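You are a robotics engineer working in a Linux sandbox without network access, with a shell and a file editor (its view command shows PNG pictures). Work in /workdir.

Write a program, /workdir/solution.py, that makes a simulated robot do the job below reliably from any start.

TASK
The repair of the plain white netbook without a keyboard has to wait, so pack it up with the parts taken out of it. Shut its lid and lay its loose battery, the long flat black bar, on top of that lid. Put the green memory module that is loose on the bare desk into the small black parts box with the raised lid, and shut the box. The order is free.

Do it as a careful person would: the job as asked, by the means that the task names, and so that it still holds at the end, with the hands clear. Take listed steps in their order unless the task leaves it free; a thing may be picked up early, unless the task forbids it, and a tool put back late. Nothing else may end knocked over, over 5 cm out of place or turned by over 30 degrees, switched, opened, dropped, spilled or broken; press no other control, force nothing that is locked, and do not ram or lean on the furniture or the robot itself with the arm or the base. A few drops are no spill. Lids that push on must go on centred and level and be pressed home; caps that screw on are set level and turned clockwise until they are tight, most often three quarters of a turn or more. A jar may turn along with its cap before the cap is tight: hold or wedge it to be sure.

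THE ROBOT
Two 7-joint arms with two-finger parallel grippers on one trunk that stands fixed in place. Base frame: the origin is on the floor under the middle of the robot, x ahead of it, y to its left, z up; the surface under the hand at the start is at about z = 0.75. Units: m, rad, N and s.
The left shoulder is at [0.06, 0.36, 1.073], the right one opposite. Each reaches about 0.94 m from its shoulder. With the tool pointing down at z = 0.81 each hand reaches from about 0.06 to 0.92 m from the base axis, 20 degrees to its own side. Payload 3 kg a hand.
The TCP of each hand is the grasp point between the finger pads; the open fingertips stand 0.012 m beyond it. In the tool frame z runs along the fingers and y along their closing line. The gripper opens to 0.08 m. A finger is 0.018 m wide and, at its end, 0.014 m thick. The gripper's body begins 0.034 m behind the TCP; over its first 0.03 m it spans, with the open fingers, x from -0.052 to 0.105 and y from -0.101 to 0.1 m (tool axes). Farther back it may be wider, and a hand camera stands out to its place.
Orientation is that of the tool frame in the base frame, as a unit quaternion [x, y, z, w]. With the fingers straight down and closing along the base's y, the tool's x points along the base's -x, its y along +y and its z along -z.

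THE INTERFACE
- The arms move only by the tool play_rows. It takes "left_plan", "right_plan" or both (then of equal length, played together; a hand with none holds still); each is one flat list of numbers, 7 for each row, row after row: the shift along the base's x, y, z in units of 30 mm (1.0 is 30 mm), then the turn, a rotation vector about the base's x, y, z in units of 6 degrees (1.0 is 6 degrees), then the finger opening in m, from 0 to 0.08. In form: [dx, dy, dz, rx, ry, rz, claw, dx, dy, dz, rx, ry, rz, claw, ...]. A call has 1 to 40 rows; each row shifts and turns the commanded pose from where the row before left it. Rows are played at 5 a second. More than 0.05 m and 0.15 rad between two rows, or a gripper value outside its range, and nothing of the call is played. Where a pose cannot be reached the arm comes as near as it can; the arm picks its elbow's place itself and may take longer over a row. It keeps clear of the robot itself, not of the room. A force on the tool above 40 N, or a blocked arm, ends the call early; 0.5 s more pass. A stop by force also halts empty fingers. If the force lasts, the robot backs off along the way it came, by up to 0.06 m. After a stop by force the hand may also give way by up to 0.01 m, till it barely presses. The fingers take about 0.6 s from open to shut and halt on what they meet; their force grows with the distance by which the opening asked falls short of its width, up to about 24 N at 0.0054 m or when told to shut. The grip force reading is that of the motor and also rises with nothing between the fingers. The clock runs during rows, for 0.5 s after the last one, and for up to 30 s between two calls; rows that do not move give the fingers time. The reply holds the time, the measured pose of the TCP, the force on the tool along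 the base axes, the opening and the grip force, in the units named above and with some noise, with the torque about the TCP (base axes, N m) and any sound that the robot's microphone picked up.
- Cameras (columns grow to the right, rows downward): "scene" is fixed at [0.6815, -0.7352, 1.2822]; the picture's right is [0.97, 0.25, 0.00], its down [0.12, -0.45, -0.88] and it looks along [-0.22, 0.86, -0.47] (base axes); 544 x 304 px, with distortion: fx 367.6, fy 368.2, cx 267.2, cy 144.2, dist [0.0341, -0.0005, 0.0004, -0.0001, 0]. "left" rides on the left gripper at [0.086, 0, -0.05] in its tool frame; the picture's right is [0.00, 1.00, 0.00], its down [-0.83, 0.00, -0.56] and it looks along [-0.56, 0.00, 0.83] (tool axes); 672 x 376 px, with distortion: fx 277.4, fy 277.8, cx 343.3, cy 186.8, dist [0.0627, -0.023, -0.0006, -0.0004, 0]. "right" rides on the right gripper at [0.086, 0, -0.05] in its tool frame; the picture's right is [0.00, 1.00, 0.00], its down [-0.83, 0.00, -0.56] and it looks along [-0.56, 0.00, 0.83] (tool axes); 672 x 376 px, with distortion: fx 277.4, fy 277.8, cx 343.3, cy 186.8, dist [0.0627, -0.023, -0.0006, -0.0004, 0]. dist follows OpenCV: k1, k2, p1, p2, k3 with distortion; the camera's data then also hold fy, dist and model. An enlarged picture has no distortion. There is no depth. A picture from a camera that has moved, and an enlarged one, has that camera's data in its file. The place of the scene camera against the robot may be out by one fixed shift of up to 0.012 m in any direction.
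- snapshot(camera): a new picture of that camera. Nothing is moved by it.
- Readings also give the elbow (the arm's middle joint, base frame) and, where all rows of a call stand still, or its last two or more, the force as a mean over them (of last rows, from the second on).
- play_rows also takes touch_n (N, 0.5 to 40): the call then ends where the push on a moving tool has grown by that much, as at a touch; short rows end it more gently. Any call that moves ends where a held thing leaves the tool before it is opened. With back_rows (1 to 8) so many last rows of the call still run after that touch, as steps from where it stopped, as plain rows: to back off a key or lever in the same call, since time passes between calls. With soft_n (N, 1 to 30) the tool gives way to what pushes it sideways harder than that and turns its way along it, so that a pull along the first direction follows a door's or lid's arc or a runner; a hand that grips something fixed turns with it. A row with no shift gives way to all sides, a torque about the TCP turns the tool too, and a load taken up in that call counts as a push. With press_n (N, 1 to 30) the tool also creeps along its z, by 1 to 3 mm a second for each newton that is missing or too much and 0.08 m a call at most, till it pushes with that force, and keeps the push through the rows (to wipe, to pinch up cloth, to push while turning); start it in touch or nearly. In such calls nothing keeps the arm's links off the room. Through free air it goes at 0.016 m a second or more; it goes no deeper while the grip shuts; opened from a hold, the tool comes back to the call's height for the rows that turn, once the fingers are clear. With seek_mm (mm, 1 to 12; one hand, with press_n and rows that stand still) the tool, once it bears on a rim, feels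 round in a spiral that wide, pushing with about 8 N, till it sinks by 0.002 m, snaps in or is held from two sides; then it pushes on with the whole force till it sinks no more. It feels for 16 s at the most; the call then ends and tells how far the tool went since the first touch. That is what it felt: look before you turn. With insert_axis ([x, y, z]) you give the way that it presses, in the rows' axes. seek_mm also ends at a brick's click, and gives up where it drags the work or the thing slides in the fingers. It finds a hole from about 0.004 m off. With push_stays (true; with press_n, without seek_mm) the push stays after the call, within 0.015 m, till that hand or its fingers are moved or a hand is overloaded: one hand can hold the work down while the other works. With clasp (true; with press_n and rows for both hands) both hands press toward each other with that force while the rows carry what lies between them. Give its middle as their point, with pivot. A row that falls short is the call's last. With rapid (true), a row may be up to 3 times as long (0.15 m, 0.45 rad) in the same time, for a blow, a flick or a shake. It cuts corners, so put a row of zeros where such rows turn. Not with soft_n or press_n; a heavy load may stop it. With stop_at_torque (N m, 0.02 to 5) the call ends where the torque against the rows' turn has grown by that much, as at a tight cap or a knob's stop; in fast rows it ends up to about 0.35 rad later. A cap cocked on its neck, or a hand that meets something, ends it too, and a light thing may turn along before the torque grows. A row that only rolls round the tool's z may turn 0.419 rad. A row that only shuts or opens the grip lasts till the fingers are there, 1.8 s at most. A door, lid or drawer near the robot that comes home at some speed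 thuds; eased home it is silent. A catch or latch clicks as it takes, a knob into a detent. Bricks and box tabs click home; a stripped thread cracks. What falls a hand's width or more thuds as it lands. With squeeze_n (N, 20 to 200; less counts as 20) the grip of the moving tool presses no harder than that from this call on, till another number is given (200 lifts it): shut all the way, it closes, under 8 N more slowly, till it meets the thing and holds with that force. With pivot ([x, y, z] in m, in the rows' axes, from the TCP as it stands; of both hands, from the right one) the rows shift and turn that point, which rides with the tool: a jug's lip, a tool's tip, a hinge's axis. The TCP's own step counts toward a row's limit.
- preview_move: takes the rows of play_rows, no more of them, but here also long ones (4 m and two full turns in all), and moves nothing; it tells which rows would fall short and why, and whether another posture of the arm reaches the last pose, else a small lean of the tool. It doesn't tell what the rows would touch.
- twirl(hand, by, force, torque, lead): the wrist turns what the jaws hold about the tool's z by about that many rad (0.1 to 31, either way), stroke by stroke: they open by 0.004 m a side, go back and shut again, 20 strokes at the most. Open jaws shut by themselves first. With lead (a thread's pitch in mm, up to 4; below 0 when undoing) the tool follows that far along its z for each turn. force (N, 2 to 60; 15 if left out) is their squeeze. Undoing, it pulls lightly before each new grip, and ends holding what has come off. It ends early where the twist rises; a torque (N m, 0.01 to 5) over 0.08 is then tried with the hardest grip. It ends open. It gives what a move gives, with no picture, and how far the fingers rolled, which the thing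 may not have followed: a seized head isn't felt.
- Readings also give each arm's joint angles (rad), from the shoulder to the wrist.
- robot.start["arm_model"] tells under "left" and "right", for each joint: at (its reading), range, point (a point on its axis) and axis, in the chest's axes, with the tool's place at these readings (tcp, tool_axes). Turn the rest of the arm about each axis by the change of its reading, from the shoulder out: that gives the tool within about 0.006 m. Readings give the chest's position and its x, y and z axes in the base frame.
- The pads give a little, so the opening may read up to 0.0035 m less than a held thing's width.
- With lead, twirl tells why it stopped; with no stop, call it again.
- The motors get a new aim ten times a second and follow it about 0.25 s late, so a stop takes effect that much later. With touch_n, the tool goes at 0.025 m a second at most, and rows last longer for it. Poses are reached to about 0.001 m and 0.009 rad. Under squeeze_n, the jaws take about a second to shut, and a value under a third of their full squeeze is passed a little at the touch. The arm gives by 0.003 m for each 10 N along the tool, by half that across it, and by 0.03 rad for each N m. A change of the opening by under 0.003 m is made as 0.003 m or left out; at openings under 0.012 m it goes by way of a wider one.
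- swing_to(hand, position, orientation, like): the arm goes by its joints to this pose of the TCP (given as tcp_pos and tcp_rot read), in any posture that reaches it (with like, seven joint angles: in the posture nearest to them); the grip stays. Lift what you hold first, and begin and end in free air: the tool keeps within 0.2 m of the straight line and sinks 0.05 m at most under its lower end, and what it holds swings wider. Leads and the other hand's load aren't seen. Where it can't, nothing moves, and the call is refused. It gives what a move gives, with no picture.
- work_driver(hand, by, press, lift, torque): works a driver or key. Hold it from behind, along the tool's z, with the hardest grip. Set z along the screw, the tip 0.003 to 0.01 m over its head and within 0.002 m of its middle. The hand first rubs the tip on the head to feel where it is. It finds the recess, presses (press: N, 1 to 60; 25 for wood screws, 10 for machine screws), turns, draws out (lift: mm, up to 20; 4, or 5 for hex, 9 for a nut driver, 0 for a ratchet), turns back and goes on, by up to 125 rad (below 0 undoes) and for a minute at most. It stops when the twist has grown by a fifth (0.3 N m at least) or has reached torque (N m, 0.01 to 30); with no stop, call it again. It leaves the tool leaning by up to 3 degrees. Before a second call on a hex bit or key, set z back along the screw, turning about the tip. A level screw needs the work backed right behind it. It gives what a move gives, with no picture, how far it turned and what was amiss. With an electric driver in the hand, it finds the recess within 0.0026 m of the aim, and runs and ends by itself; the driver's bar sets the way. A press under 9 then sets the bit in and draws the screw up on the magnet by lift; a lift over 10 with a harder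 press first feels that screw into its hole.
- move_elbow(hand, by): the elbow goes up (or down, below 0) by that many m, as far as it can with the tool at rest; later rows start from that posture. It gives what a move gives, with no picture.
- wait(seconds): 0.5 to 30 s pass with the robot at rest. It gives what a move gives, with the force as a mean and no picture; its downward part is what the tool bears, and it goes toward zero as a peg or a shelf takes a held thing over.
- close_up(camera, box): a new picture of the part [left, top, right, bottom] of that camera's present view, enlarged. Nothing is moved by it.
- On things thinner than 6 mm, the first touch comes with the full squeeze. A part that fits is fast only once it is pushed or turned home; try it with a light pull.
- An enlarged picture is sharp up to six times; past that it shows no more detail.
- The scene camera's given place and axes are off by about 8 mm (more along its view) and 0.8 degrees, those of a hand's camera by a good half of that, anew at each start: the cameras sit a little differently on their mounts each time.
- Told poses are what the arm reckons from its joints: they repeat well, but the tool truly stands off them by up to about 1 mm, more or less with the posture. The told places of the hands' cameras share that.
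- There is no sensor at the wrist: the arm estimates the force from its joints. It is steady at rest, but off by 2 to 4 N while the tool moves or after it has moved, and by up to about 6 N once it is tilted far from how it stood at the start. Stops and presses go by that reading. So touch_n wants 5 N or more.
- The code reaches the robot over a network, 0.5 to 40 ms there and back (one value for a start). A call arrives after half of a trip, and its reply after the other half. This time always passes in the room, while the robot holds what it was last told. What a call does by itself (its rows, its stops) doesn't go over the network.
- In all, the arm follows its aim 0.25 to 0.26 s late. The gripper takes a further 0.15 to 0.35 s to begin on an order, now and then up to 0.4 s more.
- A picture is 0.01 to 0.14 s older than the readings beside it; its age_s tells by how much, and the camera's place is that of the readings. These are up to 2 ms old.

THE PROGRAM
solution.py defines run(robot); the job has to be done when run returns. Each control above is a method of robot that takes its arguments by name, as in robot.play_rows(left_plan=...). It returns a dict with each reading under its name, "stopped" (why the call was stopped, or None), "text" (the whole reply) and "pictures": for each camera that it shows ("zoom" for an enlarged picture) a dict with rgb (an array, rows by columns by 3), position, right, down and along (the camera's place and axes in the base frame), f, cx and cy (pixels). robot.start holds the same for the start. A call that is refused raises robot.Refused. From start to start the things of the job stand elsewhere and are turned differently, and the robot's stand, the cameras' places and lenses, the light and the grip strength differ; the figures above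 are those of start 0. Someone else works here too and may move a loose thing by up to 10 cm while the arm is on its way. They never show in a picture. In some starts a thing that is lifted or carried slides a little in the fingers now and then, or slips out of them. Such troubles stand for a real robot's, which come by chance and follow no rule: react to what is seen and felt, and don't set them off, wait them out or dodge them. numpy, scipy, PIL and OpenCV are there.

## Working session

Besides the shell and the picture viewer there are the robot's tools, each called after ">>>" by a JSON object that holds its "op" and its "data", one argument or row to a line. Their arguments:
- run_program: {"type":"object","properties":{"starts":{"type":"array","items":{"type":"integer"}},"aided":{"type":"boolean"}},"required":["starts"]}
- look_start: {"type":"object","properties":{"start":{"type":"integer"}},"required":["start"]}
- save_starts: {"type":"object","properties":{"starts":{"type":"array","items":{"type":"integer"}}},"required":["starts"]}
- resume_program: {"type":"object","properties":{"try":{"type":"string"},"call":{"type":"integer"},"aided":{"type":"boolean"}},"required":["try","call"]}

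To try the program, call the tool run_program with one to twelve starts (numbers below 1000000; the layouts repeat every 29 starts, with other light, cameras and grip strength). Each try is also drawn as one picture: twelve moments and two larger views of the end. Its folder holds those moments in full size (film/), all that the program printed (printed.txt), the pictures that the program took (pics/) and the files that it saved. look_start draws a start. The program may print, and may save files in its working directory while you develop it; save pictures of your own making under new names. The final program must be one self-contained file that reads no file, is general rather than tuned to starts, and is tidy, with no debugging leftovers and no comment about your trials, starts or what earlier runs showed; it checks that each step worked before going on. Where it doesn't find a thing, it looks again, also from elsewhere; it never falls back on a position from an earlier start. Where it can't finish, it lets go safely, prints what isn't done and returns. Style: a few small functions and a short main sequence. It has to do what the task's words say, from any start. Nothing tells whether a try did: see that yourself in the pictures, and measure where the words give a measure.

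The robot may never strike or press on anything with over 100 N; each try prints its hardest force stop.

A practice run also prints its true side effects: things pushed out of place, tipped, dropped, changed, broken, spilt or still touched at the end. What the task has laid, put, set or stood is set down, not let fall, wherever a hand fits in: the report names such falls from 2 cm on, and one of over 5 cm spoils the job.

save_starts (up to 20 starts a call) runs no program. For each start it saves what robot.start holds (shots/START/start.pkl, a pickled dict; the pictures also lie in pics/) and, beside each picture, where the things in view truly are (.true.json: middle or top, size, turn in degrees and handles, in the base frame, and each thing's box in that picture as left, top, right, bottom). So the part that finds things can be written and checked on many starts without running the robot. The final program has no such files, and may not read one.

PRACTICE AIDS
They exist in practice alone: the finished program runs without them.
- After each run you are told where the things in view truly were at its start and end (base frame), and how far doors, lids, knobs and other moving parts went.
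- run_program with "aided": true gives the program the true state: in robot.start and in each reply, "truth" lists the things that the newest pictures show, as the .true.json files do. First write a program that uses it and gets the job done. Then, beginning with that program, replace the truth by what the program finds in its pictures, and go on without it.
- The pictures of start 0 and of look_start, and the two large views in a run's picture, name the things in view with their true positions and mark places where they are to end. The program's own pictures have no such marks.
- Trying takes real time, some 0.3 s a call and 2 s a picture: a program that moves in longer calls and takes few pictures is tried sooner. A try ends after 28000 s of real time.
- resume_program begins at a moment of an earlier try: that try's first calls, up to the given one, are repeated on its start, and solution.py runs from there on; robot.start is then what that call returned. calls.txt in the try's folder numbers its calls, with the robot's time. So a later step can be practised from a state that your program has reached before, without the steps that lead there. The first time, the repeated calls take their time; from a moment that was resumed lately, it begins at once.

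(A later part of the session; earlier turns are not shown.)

```bash
cd /workdir && sed -n 1,380p solution.py
```

```text
"""Pack up the plain netbook: shut it, lay its battery on it, and shut its memory module in the box.

A pose is [x, y, z, yaw, lean x, lean y]; a thing's pose ends with the angle of its lid.
Each frame has z up. A lid's hinge runs along x on the +y side; a hand's camera sits on its -x side.
"""

from copy import copy
from functools import cache
from itertools import product
from typing import NamedTuple

import cv2
import numpy as np
from scipy.ndimage import binary_opening, distance_transform_edt, maximum_filter, minimum_filter
from scipy.optimize import differential_evolution, least_squares
from scipy.spatial.transform import Rotation

DESK = 0.75
TRAVEL = 0.96  # a TCP this high is clear of everything on the desk
TIP = 0.012  # from the TCP to the fingertips
UP = np.array([0.0, 0.0, 1.0])
CUBE = np.array(list(product((-0.5, 0.5), repeat=3)))


class Setback(Exception):
    """A step did not go as planned."""


class Kind(NamedTuple):
    name: str
    colour: str
    blocks: tuple  # (middle, size) of the body, then of the shut lid
    rim: float  # how far inside and outside its outline the colour is tested
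    distance: float  # how high above the desk it is looked at from
    sure: float  # the evidence in each view from which it counts as found
    heights: tuple = (0,)  # how high above the desk it may rest
    hinge: tuple = ()
    angles: tuple = (0,)  # the lid angles that a search starts from
    top: float = 0  # the height of the shut lid
    latched: bool = False


NETBOOK = Kind("netbook", "white", (((0, 0, 0.022), (0.265, 0.182, 0.006)), ((0, -0.003, 0.03), (0.265, 0.178, 0.003))),
               0.01, 0.38, 42, hinge=(0, 0.086, 0.032), angles=(1.6, 1.8, 2, 2.2, 2.4), top=0.038)
BOX = Kind("parts box", "dark", (((0, 0, 0.018), (0.135, 0.11, 0.022)), ((0, 0, 0.033), (0.134, 0.11, 0.004))),
           0.012, 0.3, 13, hinge=(0, 0.055, 0.031), angles=(1.55, 1.8), top=0.035, latched=True)
BATTERY = Kind("battery", "dark", (((0, 0, 0.009), (0.188, 0.046, 0.018)),), 0.01, 0.28, 14, heights=(0, 0.02, 0.038))
MODULE = Kind("memory module", "green", (((0, 0, 0.001), (0.068, 0.03, 0.002)),),
              0.006, 0.26, 6, heights=np.arange(0, 0.13, 0.01))
BOX_FLOOR = 0.007


def ramp(value, zero, one):
    return np.clip((value - zero) / (one - zero), 0, 1)


def barrier(clearance):
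    """A cost that rises steeply over the last centimetre of clearance."""
    return 10 * (np.exp(-np.maximum(clearance, 0) / 0.003) - np.minimum(clearance, 0) / 0.003)


def wrap(angle):
    return (angle + np.pi) % (2 * np.pi) - np.pi


def heading(angle):
    return np.array([np.cos(angle), np.sin(angle), 0])


def frame(pose):
    """The axes of a pose as columns; its -z is tipped toward its lean."""
    return (Rotation.from_rotvec([pose[5], -pose[4], 0]) * Rotation.from_rotvec(pose[3] * UP)).as_matrix()


def posed(points, pose):
    return points @ frame(pose).T + pose[:3]


def shifted(pose, by):
    return np.r_[pose[:3] + by, pose[3:]]


def line(poses, step):
    """The straight lines through the poses, in steps no longer than that."""
    path = [poses[0]]
    for goal in poses[1:]:
        change = goal - path[-1]
        count = max(np.linalg.norm(change[:3]) / step, (abs(change[3]) + np.linalg.norm(change[4:])) / 0.14)
        path += list(np.linspace(path[-1], goal, int(count) + 2)[1:])
    return path


def filled(middle, size, step=0.014):
    """Points all through a block."""
    ticks = [np.linspace(-side / 2, side / 2, int(side / step + 1.9)) for side in size]
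    return np.stack(np.meshgrid(*ticks), -1).reshape(-1, 3) + middle


def fingers(opening):
    """Points all through each of the two tapered fingers, in the hand's frame."""
    x, y, z = np.array(list(product((-0.009, 0, 0.009), (0, 0.5, 1), np.linspace(0, 0.046, 4)))).T
    finger = np.c_[x, opening / 2 + y * (0.014 + 0.26 * z), z - TIP]
    return [finger, finger * (1, -1, 1)]


HAND = np.vstack([filled((0, 0, 0.04), (0.066, 0.204, 0.012)), filled((-0.026, 0, 0.047), (0.157, 0.05, 0.026)),
                  filled((0, 0, 0.1), (0.1, 0.204, 0))[::2], filled((0, 0, 0.15), (0.18, 0.18, 0))[::2]])


class Thing:
    """A kind of thing at a pose, with the origin and axes of its body and of its lid."""

    def __init__(self, kind, pose):
        self.kind, self.pose = kind, np.array(pose, float)
        self.at, self.axes, self.angle = self.pose[:3], frame(pose), pose[6]
        frames = [(self.at, self.axes)]
        if kind.hinge:
            lid = self.axes @ Rotation.from_rotvec([-self.angle, 0, 0]).as_matrix()
            frames.append((self.at + (self.axes - lid) @ kind.hinge, lid))
        self.blocks = [(origin + axes @ middle, axes, np.array(size))
                       for (origin, axes), (middle, size) in zip(frames, kind.blocks)]

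    def opened(self, angle):
        return Thing(self.kind, [*self.pose[:6], angle])

    def crosswise(self):
        """The same block, with its length taken as its width."""
        middle, (length, width, height) = self.kind.blocks[0]
        kind = self.kind._replace(blocks=((middle, (width, length, height)),))
        return Thing(kind, [*self.at, self.pose[3] + np.pi / 2, *self.pose[4:]])

    def corners(self):
        return [middle + CUBE * size @ axes.T for middle, axes, size in self.blocks]

    def points(self, step):
        return np.vstack([middle + filled(0, size, step) @ axes.T for middle, axes, size in self.blocks])

    def gap(self, points):
        """Each point's distance from the thing."""
        beyond = np.array([abs((points - middle) @ axes) - size / 2 for middle, axes, size in self.blocks])
        return np.linalg.norm(beyond.clip(0), axis=-1).min(axis=0)

    def margins(self, points):
        """How far each point lies within the body's outline, seen from above."""
        middle, axes, size = self.blocks[0]
        return (size / 2 - abs((points - middle) @ axes))[:, :2].min(axis=1)

    def holds(self, other):
        return self.margins(other.corners()[0]).min() > 0


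def colour_maps(rgb):
    """How far each pixel is wood, white, green or dark, judged against the desk's own colour."""
    image = cv2.GaussianBlur(rgb.astype(np.float32), (0, 0), 0.8)
    yellow = image[..., :2].min(axis=2) - image[..., 2]
    desk = np.median(image[yellow >= 0.7 * np.percentile(yellow, 98)], axis=0)
    r, g, b = np.moveaxis(image / desk * np.float32([0.72, 0.54, 0.25]) + 0.01, 2, 0)
    wood = ramp(b / g, 0.8, 0.65) * ramp(g / r, 0.5, 0.6) * ramp(g / r, 1, 0.9) * ramp(r, 0.18, 0.28)
    white = ramp(b, 0.3, 0.55) * (1 - wood)
    green = ramp(r / g, 0.95, 0.65) * ramp(b / g, 1.1, 0.9) * ramp(g, 0.06, 0.12)
    patches, _ = cv2.findContours(np.uint8(green > 0.4), cv2.RETR_EXTERNAL, cv2.CHAIN_APPROX_SIMPLE)
    for patch in patches:
        cv2.fillConvexPoly(green, cv2.convexHull(patch), 1)
    dark = np.clip(1 - wood - white - green, 0, 1)
    return {"wood": wood, "bare": minimum_filter(wood, 9) ** 2, "white": white, "green": green, "dark": dark}


class View:
    """A hand camera's picture as undistorted colour maps."""

    def __init__(self, camera, picture):
        self.camera, self.eye = camera, np.array(picture["position"])
        self.axes = np.array([picture["right"], picture["down"], picture["along"]]).T
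        self.focal, self.centre = np.array([picture["f"], picture["fy"]]), np.array([picture["cx"], picture["cy"]])
        lens = np.c_[np.diag([*self.focal, 0])[:, :2], [*self.centre, 1]], np.array(picture["dist"], float)
        self.maps = {name: cv2.undistort(m, *lens) for name, m in colour_maps(picture["rgb"]).items()}
        self.seen = cv2.erode(cv2.undistort(np.ones_like(self.maps["wood"]), *lens), np.ones((5, 5)))

    def without(self, blocks, border):
        """The view without what lies behind the blocks, and so many pixels round them."""
        view = copy(self)
        view.seen = self.seen.copy()
        for points in blocks:
            hull = cv2.convexHull(np.int32(self.project(points)))
            cv2.polylines(cv2.fillConvexPoly(view.seen, hull, 0), [hull], True, 0, 2 * border)
        return view

    def project(self, points, mount=np.zeros(6)):
        """Pixels of points, for a camera that is shifted and turned on its mount by that much."""
        local = ((points - self.eye) @ self.axes - mount[:3]) @ Rotation.from_rotvec(mount[3:]).as_matrix()
        return local[..., :2] / np.maximum(local[..., 2:], 0.01) * self.focal + self.centre

    def read(self, colour, pixels):
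        value, seen = (cv2.remap(m, np.float32(pixels), None, cv2.INTER_LINEAR) for m in (self.maps[colour], self.seen))
        return value * seen, seen


def probes(thing, grow):
    """Points round the edge of each block, that far outside it."""
    ring = np.array([p for a in (-0.5, 0.5) for b in np.linspace(-0.4, 0.4, 5) for p in ((a, b, 0), (b, a, 0))])
    return np.vstack([middle + ring * (size + 2 * grow) @ axes.T for middle, axes, size in thing.blocks])


def guesses(views, kind, centre, radius):
    """The few poses at which the views show the kind's colour inside its outline and not outside."""
    cell = kind.rim / 2 + 0.001
    pad, n = int(0.3 / cell), int(2 * radius / cell)
    ticks = np.arange(-pad, n + pad) * cell - radius
    grid = np.stack(np.meshgrid(centre[0] + ticks, centre[1] + ticks, 0, indexing="ij"), -1)[:, :, 0]

    @cache
    def layer(level):
        colour, seen = np.sum([v.read(kind.colour, v.project(grid + UP * level * cell)) for v in views], axis=0)
        return (colour - seen / 2) / (seen + 0.5)

    def total(points):
        return sum(layer(k)[pad + i:pad + i + n, pad + j:pad + j + n] for i, j, k in np.int32(np.rint(points / cell)))

    found, best = [], []
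    for height, angle, yaw in product(kind.heights, kind.angles, np.radians(range(0, 360 if kind.hinge else 180, 6))):
        pose = np.array([0, 0, DESK + height, yaw, 0, 0, angle])
        thing = Thing(kind, pose)
        score = total(probes(thing, -kind.rim)) - total(probes(thing, kind.rim))
        pose[:2] = grid[pad:, pad:][np.unravel_index(score.argmax(), score.shape)][:2]
        found.append((score.max() * (1 - height), pose))
    for _, pose in sorted(found, key=lambda f: -f[0]):
        if all(np.linalg.norm(pose[:2] - p[:2]) > 0.03 or abs(wrap(pose - p))[3:].max() > 0.5 for p in best):
            best.append(pose)
    return best[:14]


def outline(pixels):
    """Points round the blocks with these corner pixels: each one's mix of the corners, and its outward normal."""
    blocks, unit, found = np.float32(pixels).reshape(-1, 8, 2), np.eye(len(pixels)), []
    for index, block in enumerate(blocks):
        hull = 8 * index + cv2.convexHull(block, returnPoints=False)[:, 0]
        others = [cv2.convexHull(other) for other in np.delete(blocks, index, axis=0)]
        for a, b in zip(hull, np.roll(hull, -1)):
            side = pixels[b] - pixels[a]
            length = np.linalg.norm(side)
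            for t in np.linspace(0.1, 0.9, min(int(length / 7), 20)):
                if all(cv2.pointPolygonTest(o, tuple(pixels[a] + t * side), True) < 6 * index - 3 for o in others):
                    found.append([*(unit[a] * (1 - t) + unit[b] * t), side[1] / length, -side[0] / length])
    return np.hsplit(np.array(found or [[*unit[0], 0, 0]]), [-2])


def edges(view, mount, thing, reach):
    """The seen points of the thing's outline, the pixel of the nearest edge for each, and whether that is strong."""
    mixes, normals = outline(view.project(np.vstack(thing.corners()), mount))
    steps = np.arange(-reach - 2, reach + 2.1, 0.5)
    across = view.project(mixes @ np.vstack(thing.corners()), mount)[:, None] + steps[:, None] * normals[:, None]
    value, seen = view.read(thing.kind.colour, across)
    drop = (value[:, :-8] + value[:, 2:-6] - value[:, 6:-2] - value[:, 8:]) / 2
    best = (drop * (1 - 0.3 * (steps[4:-4] / reach) ** 2)).argmax(axis=1)
    rows = np.flatnonzero(seen.min(axis=1) > 0.9)
    return mixes[rows], normals[rows], across[rows, best[rows] + 4], drop[rows, best[rows]] > 0.35


class Fit(NamedTuple):
    evidence: float  # points of the outline that lie on an edge, less those that do not
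    thing: Thing


def fit(views, kind, guess):
    """Pull a guess, and the cameras' mounts with it, onto the edges."""
    mount = [0.003] * 3 + [0.005] * 3
    spread = np.array([0.05, 0.05, 0.02 if kind.heights[-1] else 0.002, 0.5, 0.03, 0.03, 0.3, *mount, *mount])

    def unpack(x):
        return Thing(kind, guess + (x * spread)[:7]), dict(zip(("left", "right"), (x * spread)[7:].reshape(2, 6)))

    def misses(x, soft):
        thing, mounts = unpack(x)
        corners = np.vstack(thing.corners())
        miss = np.concatenate([((v.project(mix @ corners, mounts[v.camera]) - edge) * normal).sum(axis=1)[strong]
                               for v, (mix, normal, edge, strong) in zip(views, matches)])
        return np.r_[2 * x, np.sign(miss) * np.sqrt(np.log1p((miss / soft) ** 2)) * soft]

    x = np.zeros(len(spread))
    for reach in (14, 12, 9, 7, 5, 3, 2):
        thing, mounts = unpack(x)
        matches = [edges(v, mounts[v.camera], thing, reach) for v in views]
        x = least_squares(misses, x, args=[reach / 3], max_nfev=8).x
    strong = np.concatenate([match[3] for match in matches])
    return Fit(strong.sum() - (~strong).sum() - x @ x, unpack(x)[0])


def find(views, kind, centre, radius):
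    """The best fit of the kind to the views within that distance of the centre."""
    fits = [fit(views, kind, guess) for guess in guesses(views, kind, centre, radius)]
    fits = [f for f in fits if f.thing.angle > min(kind.angles) - 0.6]
    return max(fits, key=lambda f: f.evidence, default=Fit(0, None))


class Arm:
    """One arm: what it reaches, how it moves, and what it holds."""

    def __init__(self, robot, name):
        self.robot, self.name, self.reply = robot, name, robot.start
        self.shoulder = np.add(robot.start["chest position"], robot.start["arm_model"][name]["point"][1])
        self.side = np.sign(self.shoulder[1])
        self.opening, self.load, self.taken_at, self.clicked = 0.08, [], None, False

    def bearing(self, point):
        return np.arctan2(*(point[:2] - self.shoulder[:2])[::-1])

    def easy_yaw(self, point):
        """The middle of the wrist's range of yaw at that point."""
        return self.bearing(point) - self.side * np.pi / 4

    def unwrapped(self, pose):
        pose = np.array(pose, float)
        pose[3] = self.easy_yaw(pose) + wrap(pose[3] - self.easy_yaw(pose))
        return pose

    def pose(self):
        axes = Rotation.from_quat(self.reply[f"{self.name}_tcp_rot"]).as_matrix() * (-1, 1, -1)
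        lean = -axes[:2, 2] / np.sinc(np.arccos(min(1, axes[2, 2])) / np.pi)
        ahead = axes[:, 0] @ frame([0, 0, 0, 0, *lean])
        return self.unwrapped([*self.reply[f"{self.name}_tcp_pos"], np.arctan2(ahead[1], ahead[0]), *lean])

    def width(self):
        return self.reply[f"{self.name}_opening"]

    def spare(self, pose):
        """How much farther the arm could stretch at that pose, and how much more it could fold."""
        up = frame(pose)[:, 2]
        wrist = pose[:3] + 0.207 * up - self.shoulder
        across = np.sqrt(wrist @ wrist - (wrist @ up) ** 2)
        return 0.719 - np.hypot(wrist @ up, across - 0.088), across - 0.29

    def strain(self, pose):
        """A cost for being near the end of the reach or of the wrist's range, and for leaning."""
        twist = wrap(pose[3] - self.easy_yaw(pose))
        return barrier(min(self.spare(pose))) + (twist / 2.7) ** 16 + 4 * pose[4:] @ pose[4:]

    def send(self, rows, **how):
        """Play the rows. Gives the reason for a stop, or None."""
        for first in range(0, len(rows), 40):
            self.reply = self.robot.play_rows(**{f"{self.name}_plan": np.ravel(rows[first:first + 40]).tolist()}, **how)
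            self.clicked |= "click" in self.reply["text"]
            if "left the tool" in self.reply["text"]:
                self.load = []
                raise Setback(f"the {self.name} hand lost what it held")
            if self.reply["stopped"]:
                return self.reply["stopped"]
        return None

    def play(self, goals, step, **how):
        """Go through the goals in straight lines. Gives the reason for a stop, or None."""
        path = line([self.pose(), *map(self.unwrapped, goals)], step)
        rows = [[*(b - a)[:3] / 0.03, *Rotation.from_matrix(frame(b) @ frame(a).T).as_rotvec(degrees=True) / 6,
                 self.opening] for a, b in zip(path, path[1:] + path[-1:])]
        return self.send(rows, **how)

    def move(self, *goals, step=0.04, **how):
        if stopped := self.play(goals, step, **how):
            raise Setback(f"the {self.name} arm stopped: {stopped}")
        if np.linalg.norm(self.pose()[:3] - goals[-1][:3]) > 0.01:
            raise Setback(f"the {self.name} arm fell short")

    def touch(self, goal, force):
        """Go down until something bears the hand. Gives how far above the goal that is."""
        self.play([shifted(goal, 0.012 * UP)], 0.01, touch_n=force)
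        for push in (force, force + 4):
            if not self.play([shifted(goal, -0.03 * UP)], 0.0012, touch_n=push):
                raise Setback(f"the {self.name} hand touched nothing")
        return self.pose()[2] - goal[2]

    def set_fingers(self, opening):
        """Work the fingers gently, in small steps. Gives the reason for a stop, or None."""
        steps = np.linspace(self.width(), opening, int(abs(opening - self.width()) / 0.004) + 1)[1:]
        self.opening = opening
        return self.send([[0] * 6 + [step] for step in [*steps, *3 * [opening]]])

    def release(self):
        """Open the fingers a little round the load and rise from it."""
        self.set_fingers(min(self.width() + 0.012, 0.08))
        self.load = []
        self.move(shifted(self.pose(), 0.04 * UP), step=0.01)
```

```bash
cd /workdir && sed -n 381,760p solution.py
```

```text
    def rise(self):
        pose = self.pose()
        if pose[2] < TRAVEL - 0.02:
            self.move(shifted(pose, (TRAVEL - pose[2]) * UP), step=0.025)

    def park(self):
        """Go aside, and take up the posture of the start again."""
        goal = np.array([0.38, 0.52 * self.side, 1.1, 0, 0, 0])
        if np.linalg.norm(self.pose()[:3] - goal[:3]) > 0.02:
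            self.rise()
            self.play([goal], 0.04)
            self.reply = self.robot.swing_to(hand=self.name, position=goal[:3].tolist(), orientation=[0, 1, 0, 0],
                                             like=self.robot.start[f"{self.name}_joint angles"])

    def look(self, spot, turn, height):
        """View a spot of the desk at a slant, from as near to the wanted side as the arm reaches."""
        yaw = self.easy_yaw(spot) + turn
        eye = np.array([*spot, DESK + height]) - 0.4 * height * heading(yaw)
        for _ in range(200):
            lean = np.arctan2((spot - eye[:2]) @ heading(yaw)[:2], height) - 0.5
            pose = np.r_[eye, yaw, lean * heading(yaw)[:2]]
            pose[:3] -= frame(pose) @ (-0.086, 0, 0.05)
            stretch, fold = self.spare(pose)
            if min(stretch, fold) > 0.01:
                break
            eye += 0.005 * np.sign(stretch - fold) * heading(self.bearing(pose))
        self.rise()
        self.opening = 0.08
        self.play([shifted(pose, max(0, TRAVEL - pose[2]) * UP)], 0.04)
        view = View(self.name, self.robot.snapshot(camera=self.name)["pictures"][self.name])
        return view.without([posed(finger, self.pose()) for finger in fingers(0.08)], 24)


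class Bench:
    """Both arms, and what their cameras have shown of the desk."""

    CELL = 0.005
    TICKS = np.arange(0.1, 1.15, CELL), np.arange(-0.6, 0.6, CELL)
    GRID = np.stack(np.meshgrid(*TICKS, DESK, indexing="ij"), -1)[:, :, 0]
    LEVELS = np.arange(0.005, 0.13, 0.01)

    def __init__(self, robot):
        self.robot, self.arms = robot, [Arm(robot, "left"), Arm(robot, "right")]
        self.known, self.blocked, self.rings, self.overview = {}, [], [], []
        self.free, self.heights = np.zeros((len(self.LEVELS), *self.GRID.shape[:2])), None
        self.fall = 0  # how far above its place the last load left the hand

    def use(self, arm):
        for other in self.arms:
            if other is not arm:
                other.park()
        return arm

    def ring(self, spot, height, turns=(2.1, 0, -2.1)):
        """Views from round a spot, by the arms that are near it. They are kept until something is handled."""
        for centre, how, views in self.rings:
            if np.linalg.norm(centre - spot) < 0.07 and how == turns:
                return views
        near = [np.linalg.norm(spot - arm.shoulder[:2]) for arm in self.arms]
        views = [self.use(arm).look(spot, arm.side * turn, height)
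                 for arm, distance in zip(self.arms, near) if distance < min(near) + 0.14 for turn in turns]
        for view, (index, level) in product(views, enumerate(self.LEVELS)):
            pixels = view.project(self.GRID + level * UP)
            bare, white = view.read("bare", pixels)[0], view.read("white", pixels)[0]
            self.free[index] += bare + 0.6 * (level > NETBOOK.top) * white
        self.rings.append((spot, turns, views))
        return views

    def spots(self, kind):
        """Where to look for a thing: where it was last seen, then where views of the whole desk suggest."""
        if kind.name in self.known:
            yield self.known[kind.name].at[:2]
            if kind.hinge:
                return
        for ahead, turns in ((0.6, (2, 0, -2)), (0.45, (1.3, -1.3)), (0.75, (2.3, 0.8, -0.8, -2.3))):
            if kind.name in self.known or not self.overview or ahead != 0.6:
                self.overview = [view for y in (0.16, -0.16) for view in self.ring(np.array([ahead, y]), 0.45, turns)]
            best = find(self.overview, kind, (0.6, 0), 0.48)
            if best.evidence > 0:
                yield best.thing.at[:2]

    def locate(self, *kinds):
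        """Look closely until the thing is found as one of these kinds, the likelier ones first."""
        lids = [thing.corners()[1] for thing in self.known.values() if thing.angle > 1 and not kinds[0].hinge]
        for spot in self.spots(kinds[0]):
            for kind, (turns, extra) in product(kinds, (((2.1, 0, -2.1), 0), ((1.6, -0.5, -2.3), 0.08))):
                views = [view.without(lids, 2) for view in self.ring(spot, kind.distance + extra, turns)]
                best = find(views, kind, spot, 0.13)
                if best.evidence > kind.sure * len(views):
                    self.known[kind.name] = best.thing
                    return best.thing
        raise Setback(f"the {kinds[0].name} was not found")

    def approach(self, arm, pose, opening):
        """Bring a hand down from above to a pose near its work."""
        self.use(arm).rise()
        arm.opening, self.rings = opening, []
        arm.move(shifted(pose, max(0, TRAVEL - pose[2]) * UP))
        arm.move(pose, step=0.01, touch_n=9)

    def cells(self, points):
        return np.int32((points - self.GRID[0, 0])[:, :2] / self.CELL + 0.5).clip(0, np.array(self.GRID.shape[:2]) - 1)

    def map_heights(self, *ignored):
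        """Work out how high things may stand on the desk, without the ignored ones."""
        hull = cv2.convexHull(np.int32(np.argwhere(minimum_filter(self.free[0], 7).T > 1.5)))
        solid = (self.free < 0.9) & (cv2.fillConvexPoly(np.zeros(self.GRID.shape[:2]), hull, 1) > 0)
        for k in range(1, len(solid)):
            solid[k] = binary_opening(solid[k] & maximum_filter(solid[k - 1], 3), np.ones((1 + k // 2, 1 + k // 2)))
        heights = DESK + 0.01 * solid.sum(axis=0)
        for thing in self.known.values():
            points, cover = thing.points(0.004), np.zeros_like(heights)
            np.maximum.at(cover, tuple(self.cells(points).T), points[:, 2])
            heights[maximum_filter(cover, 7 if thing.kind.hinge else 5) > 0] = DESK
            heights = np.maximum(heights, cover * (thing not in ignored))
        self.heights = maximum_filter(heights, 3)

    def clearing(self):
        """A roomy patch of bare desk in front of the robot."""
        room = distance_transform_edt((self.free[0] > 1.5) & (self.heights <= DESK)) * self.CELL
        away = np.linalg.norm(self.GRID - (0.45, 0, DESK), axis=-1)
        best = np.unravel_index(np.argmax(room.clip(0, 0.07) - 0.3 * away ** 2), room.shape)
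        side = 2 * room[best] + 0.02
        patch = Kind("patch", "bare", (((0, 0, 0), (side, side, 0)),), 0, 0, 0)
        return Thing(patch, [*self.GRID[best], 0, 0, 0, 0])

    def depth(self, points):
        return self.heights[tuple(self.cells(points).T)] - points[:, 2]

    def crowding(self, points):
        under = (self.depth(points) + 0.005).clip(0)
        return 40 * under.max() + 600 * under.mean()

    def cost(self, arm, pose, thing):
        """How awkward a pose is: for the arm, among the clutter, near that thing, and near where a hand was stopped."""
        hand = posed(HAND, pose)
        apart = [np.linalg.norm([*(pose - old)[:2], 0.03 * np.sin(pose[3] - old[3])]) for old in self.blocked]
        repeated = ramp(np.array(apart), 0.015, 0).sum()
        return arm.strain(pose) + self.crowding(hand) + barrier(thing.gap(hand)).sum() + 8 * repeated

    def route(self, arm, via, goal):
        """Cost and poses for taking the load by way of one pose to just above another, as low as the desk allows."""
        points = np.vstack([HAND, *fingers(arm.width()), *arm.load])
        poses = np.array(line([arm.pose(), via, goal], 0.032))
        needed = [pose[2] + self.depth(posed(points, pose)).max() for pose in poses]
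        poses[:, 2] = maximum_filter(needed, 3) + 0.013 + np.ptp(arm.load[0][:, 2]) / 2
        poses = np.vstack([poses, shifted(goal, 0.03 * UP)])
        lengths = np.linalg.norm(np.diff(poses[:, :3], axis=0), axis=1)
        return lengths @ (5 + 30 * ramp(poses[:-1, 2] - goal[2], 0.04, 0.1)) + max(map(arm.strain, poses)), poses

    def carry(self, arm, goal):
        """Take the load to just above the goal, by a way on which it is seldom high."""
        self.map_heights()
        goal = arm.unwrapped(goal)
        angles = np.radians(range(0, 360, 15))
        vias = [shifted(goal, away * heading(angle)) for away in (0.07, 0.12, 0.18) for angle in angles]
        _, poses = min((self.route(arm, via, goal) for via in [goal, *vias]), key=lambda r: r[0])
        arm.move(poses[0], step=0.012)
        arm.move(*poses[1:], step=0.045)


def cheapest(plan, limits):
    """The arguments, within plus and minus the limits, at which the plan (cost, ...) costs least."""
    return differential_evolution(lambda x: plan(*x)[0], [(-limit, limit) for limit in limits],
                                  maxiter=40, popsize=14, tol=0, seed=0, polish=False).x


def behind_lid(thing, along, turn, clear=0):
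    """The pose, turned as given, whose shut fingers lie against the back of the lid near its edge."""
    (middle, axes, size), hand = thing.blocks[1], frame([0, 0, 0, *turn])
    up, outward = hand[:, 2], -axes[:, 1]
    back = np.cross(up, thing.axes[:, 0])
    edge = middle + axes @ (along, -size[1] / 2, thing.kind.top - thing.kind.blocks[1][0][2])
    tip = edge - 0.125 * size[1] * (up if outward @ back > 0 else outward)
    return np.r_[tip + (abs(back @ hand) @ (0.009, 0.016, 0) + clear) * back + TIP * up, turn]


def resting(pose, points, height):
    """The pose at which the lowest of the hand's points is that high above the desk."""
    return shifted(pose, (DESK + height - posed(points, pose)[:, 2].min()) * UP)


def plan_shutting(bench, arm, thing):
    """Cost, arm, the poses that get behind the lid and sweep it down, and the pose that presses it home."""
    stages = [thing.opened(angle) for angle in np.linspace(max(thing.angle, 0.25), 0.25, 13)]
    wider = thing.opened(stages[0].angle + 0.016 / thing.blocks[1][2][1])

    def plan(along, yaw, *leans, every=4):
        yaw += arm.easy_yaw(thing.at)
        turns = np.linspace([yaw, *leans[:2]], [yaw, *leans[2:]], len(stages))
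        entry = behind_lid(wider, along, turns[0], 0.008)
        sweep = [behind_lid(stage, along, turn) for stage, turn in zip(stages[::every], turns[::every])]
        press = resting(np.r_[thing.at + along * thing.axes[:, 0], turns[-1]], np.vstack(fingers(0)), thing.kind.top)
        states = [stages[0], *stages[::every], thing.opened(0)]
        cost = max(bench.cost(arm, pose, state) for pose, state in zip([entry, *sweep, press], states))
        cost += arm.strain(shifted(entry, 0.06 * frame(entry)[:, 2])) + arm.strain(press)
        return cost + 100 * along ** 2 + np.cos(yaw - thing.pose[3]) ** 2, arm, entry, sweep, press

    return plan(*cheapest(plan, (0.042, 2.8, 0.6, 0.6, 0.4, 0.4)), every=1)


def shut(bench, kind):
    """Push a lid down from behind with shut fingers, press it home, and feel that it lies level."""
    thing = bench.locate(kind, kind._replace(angles=(0, 0.5, 1)))
    bench.map_heights(thing)
    _, arm, entry, sweep, press = min((plan_shutting(bench, arm, thing) for arm in bench.arms), key=lambda p: p[0])
    bench.approach(arm, shifted(entry, 0.06 * frame(entry)[:, 2]), 0)
    arm.move(entry, step=0.004, touch_n=9)
    arm.move(*sweep, step=0.004, touch_n=14)
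    lifted = shifted(sweep[-1], 0.008 * UP)
    arm.move(lifted, shifted(press, (lifted[2] - press[2]) * UP), touch_n=9)
    if abs(arm.touch(press, 12)) > 0.006 or kind.latched and not any(each.clicked for each in bench.arms):
        raise Setback(f"the {kind.name}'s lid is not home")
    bench.known[kind.name] = thing.opened(0)


class Grip(NamedTuple):
    cost: float
    arm: Arm = None
    pose: np.ndarray = None
    opening: float = 0
    load: np.ndarray = None  # points all through the thing, in the hand's frame


def plan_grip(bench, arm, thing, offset, holder):
    """The easiest grip across the thing, that far from its middle.

    In a tight place the hand may either pitch or come down askew, so that the shutting fingers turn the thing.
    """
    (middle, size), grips = thing.kind.blocks[0], [Grip(np.inf)]
    skews = np.linspace(-0.8, 0.8, 9) * max(0, 1 - abs(offset) / (size[0] / 2 - 0.012))
    slants = [(skew, 0) for skew in skews] + [(0, pitch) for pitch in (-0.45, -0.3, -0.15, 0.15, 0.3, 0.45)]
    for turn, (skew, pitch), left, right in product((0, np.pi), slants, (0.012, 0.005), (0.012, 0.005)):
        opening = size[1] / np.cos(skew) + 0.018 * abs(np.tan(skew)) + left + right
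        if opening > 0.08:
            continue
        yaw = thing.pose[3] + turn
        spot = [*thing.at[:2], max(thing.at[2], DESK)] - offset * heading(yaw)
        spot += (left - right) / 2 * heading(yaw + skew + np.pi / 2)
        pose = np.r_[spot, yaw + skew, pitch * heading(yaw + skew)[:2]]
        load = posed(filled(middle, size) + (offset, 0, 0), [*pose[:4], 0, 0])
        pose[:3] += TIP * frame(pose)[:, 2] + 0.009 * abs(pitch) * UP
        points = posed(np.vstack(fingers(opening)), pose)
        off_the_rim = max(holder.margins(points).min(), -holder.margins(points).max())
        cost = bench.cost(arm, pose, holder) + bench.crowding(points) + barrier(off_the_rim - 0.003)
        cost += 30 * abs(offset) + 8 * abs(pitch) + 4 * abs(skew) - 60 * (left + right)
        grips.append(Grip(cost, arm, pose, opening, (load - pose[:3]) @ frame(pose)))
    return min(grips, key=lambda grip: grip.cost)


def plan_drop(bench, grip, holder, height):
    """Cost and pose for setting the load down well within the holder's outline."""
    arm, points = grip.arm, np.vstack([grip.load, *fingers(np.ptp(grip.load[:, 1]) + 0.012)])

    def plan(x, y, yaw, *lean):
        pose = resting(np.r_[holder.at + (x, y, 0), arm.easy_yaw(holder.at) + yaw, lean], points, height)
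        cost = bench.cost(arm, pose, holder) + barrier(holder.margins(posed(points, pose)).min() - 0.009)
        laid = posed(grip.load, pose)
        cost += 80 * laid[:, 2].std() + 200 * np.sum((laid.mean(axis=0) - holder.at)[:2] ** 2)
        return cost + 0.1 * abs(pose[3] - arm.unwrapped(grip.pose)[3]) - 10 * holder.margins(laid).min(), pose

    return plan(*cheapest(plan, (0.06, 0.06, 2.8, 0.4, 0.4)))


def plan_transfer(bench, thing, holder, height):
    """The grip and the drop: at the holder, or first on the bare desk if the thing is too hemmed in for that."""
    bench.map_heights(thing, holder)
    offsets = np.array([0, -1, 1, -2, 2]) * min(thing.kind.blocks[0][1][0] / 7, 0.018)
    grips = [plan_grip(bench, arm, thing, offset, holder) for arm, offset in product(bench.arms, offsets)]
    costs, drops = zip(*[plan_drop(bench, grip, holder, height) for grip in grips])
    best = np.argmin([grip.cost + cost for grip, cost in zip(grips, costs)])
    lengthwise = [plan_grip(bench, arm, thing.crosswise(), offset, holder)
                  for arm, offset in product(bench.arms, offsets[:3])]
    easiest = min(grips + lengthwise, key=lambda grip: grip.cost)
    if grips[best].cost + costs[best] > easiest.cost + min(costs) + 2:
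        bench.map_heights(thing)
        patch = bench.clearing()
        cost, drop = plan_drop(bench, easiest, patch, 0)
        if cost < 20 and np.linalg.norm((patch.at - thing.at)[:2]) > 0.02:
            return easiest, drop
    return grips[best], drops[best]


def pick(bench, kind, grip):
    """Feel down beside the thing to what it lies on, and grip it."""
    arm = grip.arm
    bench.approach(arm, shifted(grip.pose, 0.07 * UP), grip.opening)
    if arm.touch(grip.pose, 6) > 0.016:
        raise Setback(f"a finger came down on something near the {kind.name}")
    arm.move(shifted(arm.pose(), kind.blocks[0][1][2] / 5 * UP))
    if arm.set_fingers(0) or abs(arm.width() - np.ptp(grip.load[:, 1])) > 0.005:
        arm.release()
        raise Setback(f"the {kind.name} is not in the fingers")
    arm.load, arm.taken_at = [grip.load], arm.pose()
    return arm


def stow(bench, kind, holder_kind, height):
    """Set a thing down at that height within the holder's outline, and see that it lies there."""
    holder, thing = bench.locate(holder_kind), bench.locate(kind)
    grip, drop = plan_transfer(bench, thing, holder, height)
    if holder.holds(thing) and grip.cost > (50 if bench.fall > 0.035 else 8):
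        print(f"The {kind.name} has slipped into its place, where no hand gets at it.")
        return
    arm = pick(bench, kind, grip)
    try:
        bench.carry(arm, drop)
        if arm.touch(drop, 6) > 0.016:
            raise Setback(f"something is in the way of the {kind.name}")
    finally:
        bench.known[kind.name] = Thing(kind, [*arm.pose()[:2], DESK, drop[3], 0, 0, 0])
        bench.fall = arm.pose()[2] - drop[2]
    arm.release()
    if not bench.locate(holder_kind).holds(bench.locate(kind)):
        raise Setback(f"the {kind.name} is not in its place yet")


def recover(bench):
    """Put back whatever a hand still holds, and lift the hands clear."""
    for arm in bench.arms:
        if arm.load:
            bench.carry(arm, arm.taken_at)
            arm.touch(arm.taken_at, 6)
            arm.release()
        arm.rise()


def attempt(bench, step, *arguments):
    """Try a step until it works, a dozen times at most. Tells whether it did."""
    for _ in range(12):
        try:
            recover(bench)
            step(bench, *arguments)
            return True
        except (Setback, bench.robot.Refused) as setback:
            print("Setback:", setback)
            bench.blocked += [arm.pose() for arm in bench.arms if arm.pose()[2] < TRAVEL - 0.02]
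    return False


def run(robot):
    bench = Bench(robot)
    jobs = ([("shut the netbook", shut, NETBOOK),
             ("lay the battery on its lid", stow, BATTERY, NETBOOK._replace(angles=(0,)), NETBOOK.top)],
            [("put the memory module into the box", stow, MODULE, BOX, BOX_FLOOR),
             ("shut the box", shut, BOX)])
    for steps in jobs:
        while steps and attempt(bench, *steps[0][1:]):
            steps.pop(0)
        for name, *_ in steps:
            print("Not done:", name)
    attempt(bench, lambda bench: bench.use(None))
```

>>> {"op": "run_program", "data": {
  "starts": [703,704,705,706,707,708,709,710,711,712,713,714]
}}

```text
start 703: the program ran to its end; ended at 534 s after 167 calls; force stops 0; side effects: none; picture: runs/048_start703/film.png
truly, at the start (base frame, m): plain netbook lid middle [0.498, 0.322, 0.843], turned to 134.3 degrees (shut 0.0, open 115.0); netbook battery middle [0.6, -0.175, 0.759], turned 0.0 degrees; plain netbook middle [0.37, 0.252, 0.761], turned -61.0 degrees; memory module middle [0.39, -0.1, 0.752], turned -90.0 degrees; parts box middle [0.831, 0.012, 0.765], turned 173.0 degrees; parts box lid middle [0.823, -0.054, 0.835], turned to 100.0 degrees (shut 0.0, open 105.0); volume dial middle [0.728, 0.372, 0.869], turned to 60.0 degrees (shut 0.0, open 240.0); disc lid middle [0.739, 0.282, 0.865], turned to -0.0 degrees (shut 0.0, open 80.0); mode switch middle [0.755, 0.379, 0.866], slid to 0.0 (shut 0.0, open 0.018); tuning dial middle [0.728, 0.192, 0.869], turned to 60.0 degrees (shut 0.0, open 240.0); play button middle [0.756, 0.194, 0.863], slid to -0.0 (shut 0.0, open 0.002); carrying handle middle [0.804, 0.282, 0.85], turned to -0.0 degrees (shut 0.0, open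 90.0); cd radio middle [0.732, 0.282, 0.806], turned -90.0 degrees; power supply switch middle [0.771, -0.347, 0.837], turned to -12.0 degrees (shut -12.0, open 12.0); cross bit middle [0.63, -0.215, 0.758], turned -90.0 degrees; precision screwdriver middle [0.63, -0.284, 0.761], turned -90.0 degrees
truly, at the end (base frame, m): plain netbook lid middle [0.367, 0.25, 0.783], turned to -0.0 degrees (shut 0.0, open 115.0); netbook battery middle [0.365, 0.252, 0.797], turned -41.0 degrees; plain netbook middle [0.368, 0.25, 0.761], turned -62.0 degrees; memory module middle [0.833, 0.018, 0.759], turned -87.0 degrees; parts box middle [0.821, 0.015, 0.765], turned 172.0 degrees; parts box lid middle [0.821, 0.016, 0.783], turned to -0.0 degrees (shut 0.0, open 105.0); toothbrush middle [0.442, -0.483, 0.756], turned 21.0 degrees; dusting brush middle [0.418, -0.431, 0.756], turned 23.0 degrees; long flat screwdriver middle [0.484, -0.516, 0.763], turned 30.0 degrees; spare netbook keyboard middle [0.385, -0.73, 0.752], turned -86.0 degrees; plain netbook top cover middle [0.363, 0.248, 0.765], turned -62.0 degrees; charging plug middle [0.636, -0.41, 0.756], turned 8.0 degrees; volume dial middle [0.731, 0.371, 0.869], turned to 60.0 degrees (shut 0.0, open 240.0); carton flap middle [0.631, -0.793, 0.848], turned to -0.0 degrees (shut 0.0, open 120.0); screw tin middle [0.444, -0.236, 0.764], turned -90.0 degrees
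truly, parts that move: plain netbook lid turns from 0 (shut) to 115 (open) degrees: 134.3 at the start, -0 to 134.3 on the way, -0 at the end; parts box lid turns from 0 (shut) to 105 (open) degrees: 100 at the start, -0 to 100.1 on the way, -0 at the end; volume dial turns from 0 (shut) to 240 (open) degrees: 60 at the start, 60 to 60 on the way, 60 at the end; disc lid turns from 0 (shut) to 80 (open) degrees: -0 at the start, -0 to -0 on the way, -0 at the end; mode switch slides from 0 (shut) to 18 (open) mm: 0 at the start, 0 to 0 on the way, 0 at the end; tuning dial turns from 0 (shut) to 240 (open) degrees: 60 at the start, 60 to 60 on the way, 60 at the end; play button slides from 0 (shut) to 2 (open) mm: -0 at the start, -0 to -0 on the way, -0 at the end; carrying handle turns from 0 (shut) to 90 (open) degrees: -0 at the start, -0 to -0 on the way, -0 at the end
Setback: the memory module is not in the fingers

start 704: the program ran to its end; ended at 430 s after 135 calls; force stops 0; side effects: none; picture: runs/048_start704/film.png
truly, at the start (base frame, m): plain netbook lid middle [0.498, 0.272, 0.843], turned to 134.3 degrees (shut 0.0, open 115.0); netbook battery middle [0.6, -0.225, 0.759], turned 0.0 degrees; plain netbook middle [0.37, 0.202, 0.761], turned -61.0 degrees; memory module middle [0.39, -0.15, 0.752], turned -90.0 degrees; parts box middle [0.848, -0.02, 0.767], turned 45.0 degrees; parts box lid middle [0.801, 0.028, 0.835], turned to 99.0 degrees (shut 0.0, open 105.0); power supply switch middle [0.771, -0.397, 0.837], turned to -12.0 degrees (shut -12.0, open 12.0); cross bit middle [0.63, -0.265, 0.758], turned -90.0 degrees; precision screwdriver middle [0.63, -0.334, 0.761], turned -90.0 degrees; volume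 dial middle [0.728, 0.322, 0.869], turned to 60.0 degrees (shut 0.0, open 240.0); disc lid middle [0.739, 0.232, 0.865], turned to -0.0 degrees (shut 0.0, open 80.0); plain netbook power button middle [0.478, 0.139, 0.776], slid to -0.0 (shut 0.0, open 0.001); voltage dial middle [0.773, -0.472, 0.842], turned to 0.0 degrees (shut 0.0, open 240.0); tuning dial middle [0.728, 0.142, 0.869], turned to 60.0 degrees (shut 0.0, open 240.0); bench power supply middle [0.805, -0.362, 0.792], turned -91.0 degrees; plain netbook top cover middle [0.365, 0.199, 0.765], turned -61.0 degrees
truly, at the end (base frame, m): plain netbook lid middle [0.368, 0.2, 0.783], turned to -0.0 degrees (shut 0.0, open 115.0); netbook battery middle [0.369, 0.175, 0.797], turned 95.0 degrees; plain netbook middle [0.368, 0.2, 0.761], turned -62.0 degrees; memory module middle [0.85, -0.018, 0.76], turned -20.0 degrees; parts box middle [0.846, -0.025, 0.766], turned 50.0 degrees; parts box lid middle [0.846, -0.026, 0.784], turned to -0.0 degrees (shut 0.0, open 105.0); toothbrush middle [0.442, -0.533, 0.756], turned 21.0 degrees; dusting brush middle [0.418, -0.481, 0.756], turned 23.0 degrees; long flat screwdriver middle [0.484, -0.566, 0.763], turned 30.0 degrees; screw tin middle [0.443, -0.286, 0.764], turned -90.0 degrees; charging plug middle [0.636, -0.46, 0.756], turned 8.0 degrees; spare netbook keyboard middle [0.385, -0.78, 0.752], turned -86.0 degrees
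truly, parts that move: plain netbook lid turns from 0 (shut) to 115 (open) degrees: 134.3 at the start, -0 to 134.3 on the way, -0 at the end; parts box lid turns from 0 (shut) to 105 (open) degrees: 99 at the start, -0 to 99 on the way, -0 at the end; power supply switch turns from -12 (shut) to 12 (open) degrees: -12 at the start, -12 to -12 on the way, -12 at the end; volume dial turns from 0 (shut) to 240 (open) degrees: 60 at the start, 60 to 60 on the way, 60 at the end; disc lid turns from 0 (shut) to 80 (open) degrees: -0 at the start, -0 to -0 on the way, -0 at the end; plain netbook power button slides from 0 (shut) to 1 (open) mm: -0 at the start, -0 to -0 on the way, -0 at the end; voltage dial turns from 0 (shut) to 240 (open) degrees: 0 at the start, 0 to 0 on the way, 0 at the end; tuning dial turns from 0 (shut) to 240 (open) degrees: 60 at the start, 60 to 60 on the way, 60 at the end

start 705: the program ran to its end; ended at 436 s after 137 calls; force stops 0; side effects: none; picture: runs/048_start705/film.png
truly, at the start (base frame, m): plain netbook lid middle [0.548, 0.272, 0.843], turned to 134.3 degrees (shut 0.0, open 115.0); netbook battery middle [0.65, -0.225, 0.759], turned 0.0 degrees; plain netbook middle [0.42, 0.202, 0.761], turned -61.0 degrees; memory module middle [0.44, -0.15, 0.752], turned -90.0 degrees; parts box middle [0.828, -0.008, 0.765], turned -9.0 degrees; parts box lid middle [0.838, 0.057, 0.835], turned to 100.0 degrees (shut 0.0, open 105.0); volume dial middle [0.778, 0.322, 0.869], turned to 60.0 degrees (shut 0.0, open 240.0); disc lid middle [0.789, 0.232, 0.865], turned to -0.0 degrees (shut 0.0, open 80.0); mode switch middle [0.805, 0.329, 0.866], slid to 0.0 (shut 0.0, open 0.018); tuning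 dial middle [0.778, 0.142, 0.869], turned to 60.0 degrees (shut 0.0, open 240.0); stickered netbook lid middle [0.598, -0.032, 0.782], turned to -0.0 degrees (shut 0.0, open 115.0); plain netbook power button middle [0.528, 0.139, 0.776], slid to -0.0 (shut 0.0, open 0.001); play button middle [0.806, 0.144, 0.863], slid to -0.0 (shut 0.0, open 0.002); stickered netbook top cover middle [0.593, -0.033, 0.765], turned -80.0 degrees; cross bit middle [0.68, -0.265, 0.758], turned -90.0 degrees; wire loop middle [0.788, -0.159, 0.752], turned -90.0 degrees
truly, at the end (base frame, m): plain netbook lid middle [0.418, 0.2, 0.783], turned to -0.0 degrees (shut 0.0, open 115.0); netbook battery middle [0.418, 0.2, 0.797], turned 98.0 degrees; plain netbook middle [0.418, 0.2, 0.761], turned -62.0 degrees; memory module middle [0.832, -0.01, 0.759], turned -103.0 degrees; parts box middle [0.821, -0.007, 0.765], turned -8.0 degrees; parts box lid middle [0.821, -0.008, 0.783], turned to -0.0 degrees (shut 0.0, open 105.0); toothbrush middle [0.492, -0.533, 0.756], turned 21.0 degrees; dusting brush middle [0.468, -0.481, 0.756], turned 23.0 degrees; long flat screwdriver middle [0.534, -0.566, 0.763], turned 30.0 degrees; screw tin middle [0.493, -0.286, 0.764], turned -90.0 degrees; spare netbook keyboard middle [0.435, -0.78, 0.752], turned -86.0 degrees
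truly, parts that move: plain netbook lid turns from 0 (shut) to 115 (open) degrees: 134.3 at the start, -0 to 134.3 on the way, -0 at the end; parts box lid turns from 0 (shut) to 105 (open) degrees: 100 at the start, -0 to 100.2 on the way, -0 at the end; volume dial turns from 0 (shut) to 240 (open) degrees: 60 at the start, 60 to 60 on the way, 60 at the end; disc lid turns from 0 (shut) to 80 (open) degrees: -0 at the start, -0 to -0 on the way, -0 at the end; mode switch slides from 0 (shut) to 18 (open) mm: 0 at the start, 0 to 0 on the way, 0 at the end; tuning dial turns from 0 (shut) to 240 (open) degrees: 60 at the start, 60 to 60 on the way, 60 at the end; stickered netbook lid turns from 0 (shut) to 115 (open) degrees: -0 at the start, -0 to -0 on the way, -0 at the end; plain netbook power button slides from 0 (shut) to 1 (open) mm: -0 at the start, -0 to -0 on the way, -0 at the end

start 706: the program ran to its end; ended at 506 s after 161 calls; force stops 0; side effects: none; picture: runs/048_start706/film.png
truly, at the start (base frame, m): plain netbook lid middle [0.448, 0.272, 0.843], turned to 134.3 degrees (shut 0.0, open 115.0); netbook battery middle [0.55, -0.225, 0.759], turned 0.0 degrees; plain netbook middle [0.32, 0.202, 0.761], turned -61.0 degrees; memory module middle [0.34, -0.15, 0.752], turned -90.0 degrees; parts box middle [0.817, -0.021, 0.767], turned -127.0 degrees; parts box lid middle [0.868, -0.061, 0.838], turned to 100.0 degrees (shut 0.0, open 105.0); cross bit middle [0.58, -0.265, 0.758], turned -90.0 degrees; volume dial middle [0.678, 0.322, 0.869], turned to 60.0 degrees (shut 0.0, open 240.0); stickered netbook lid middle [0.498, -0.032, 0.782], turned to -0.0 degrees (shut 0.0, open 115.0); disc lid middle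 [0.689, 0.232, 0.865], turned to -0.0 degrees (shut 0.0, open 80.0); stickered netbook top cover middle [0.493, -0.033, 0.765], turned -80.0 degrees; power supply switch middle [0.721, -0.397, 0.837], turned to -12.0 degrees (shut -12.0, open 12.0); precision screwdriver middle [0.58, -0.334, 0.761], turned -90.0 degrees; wire loop middle [0.688, -0.158, 0.752], turned -90.0 degrees; mode switch middle [0.705, 0.329, 0.866], slid to 0.0 (shut 0.0, open 0.018); stickered netbook middle [0.505, -0.031, 0.762], turned -80.0 degrees
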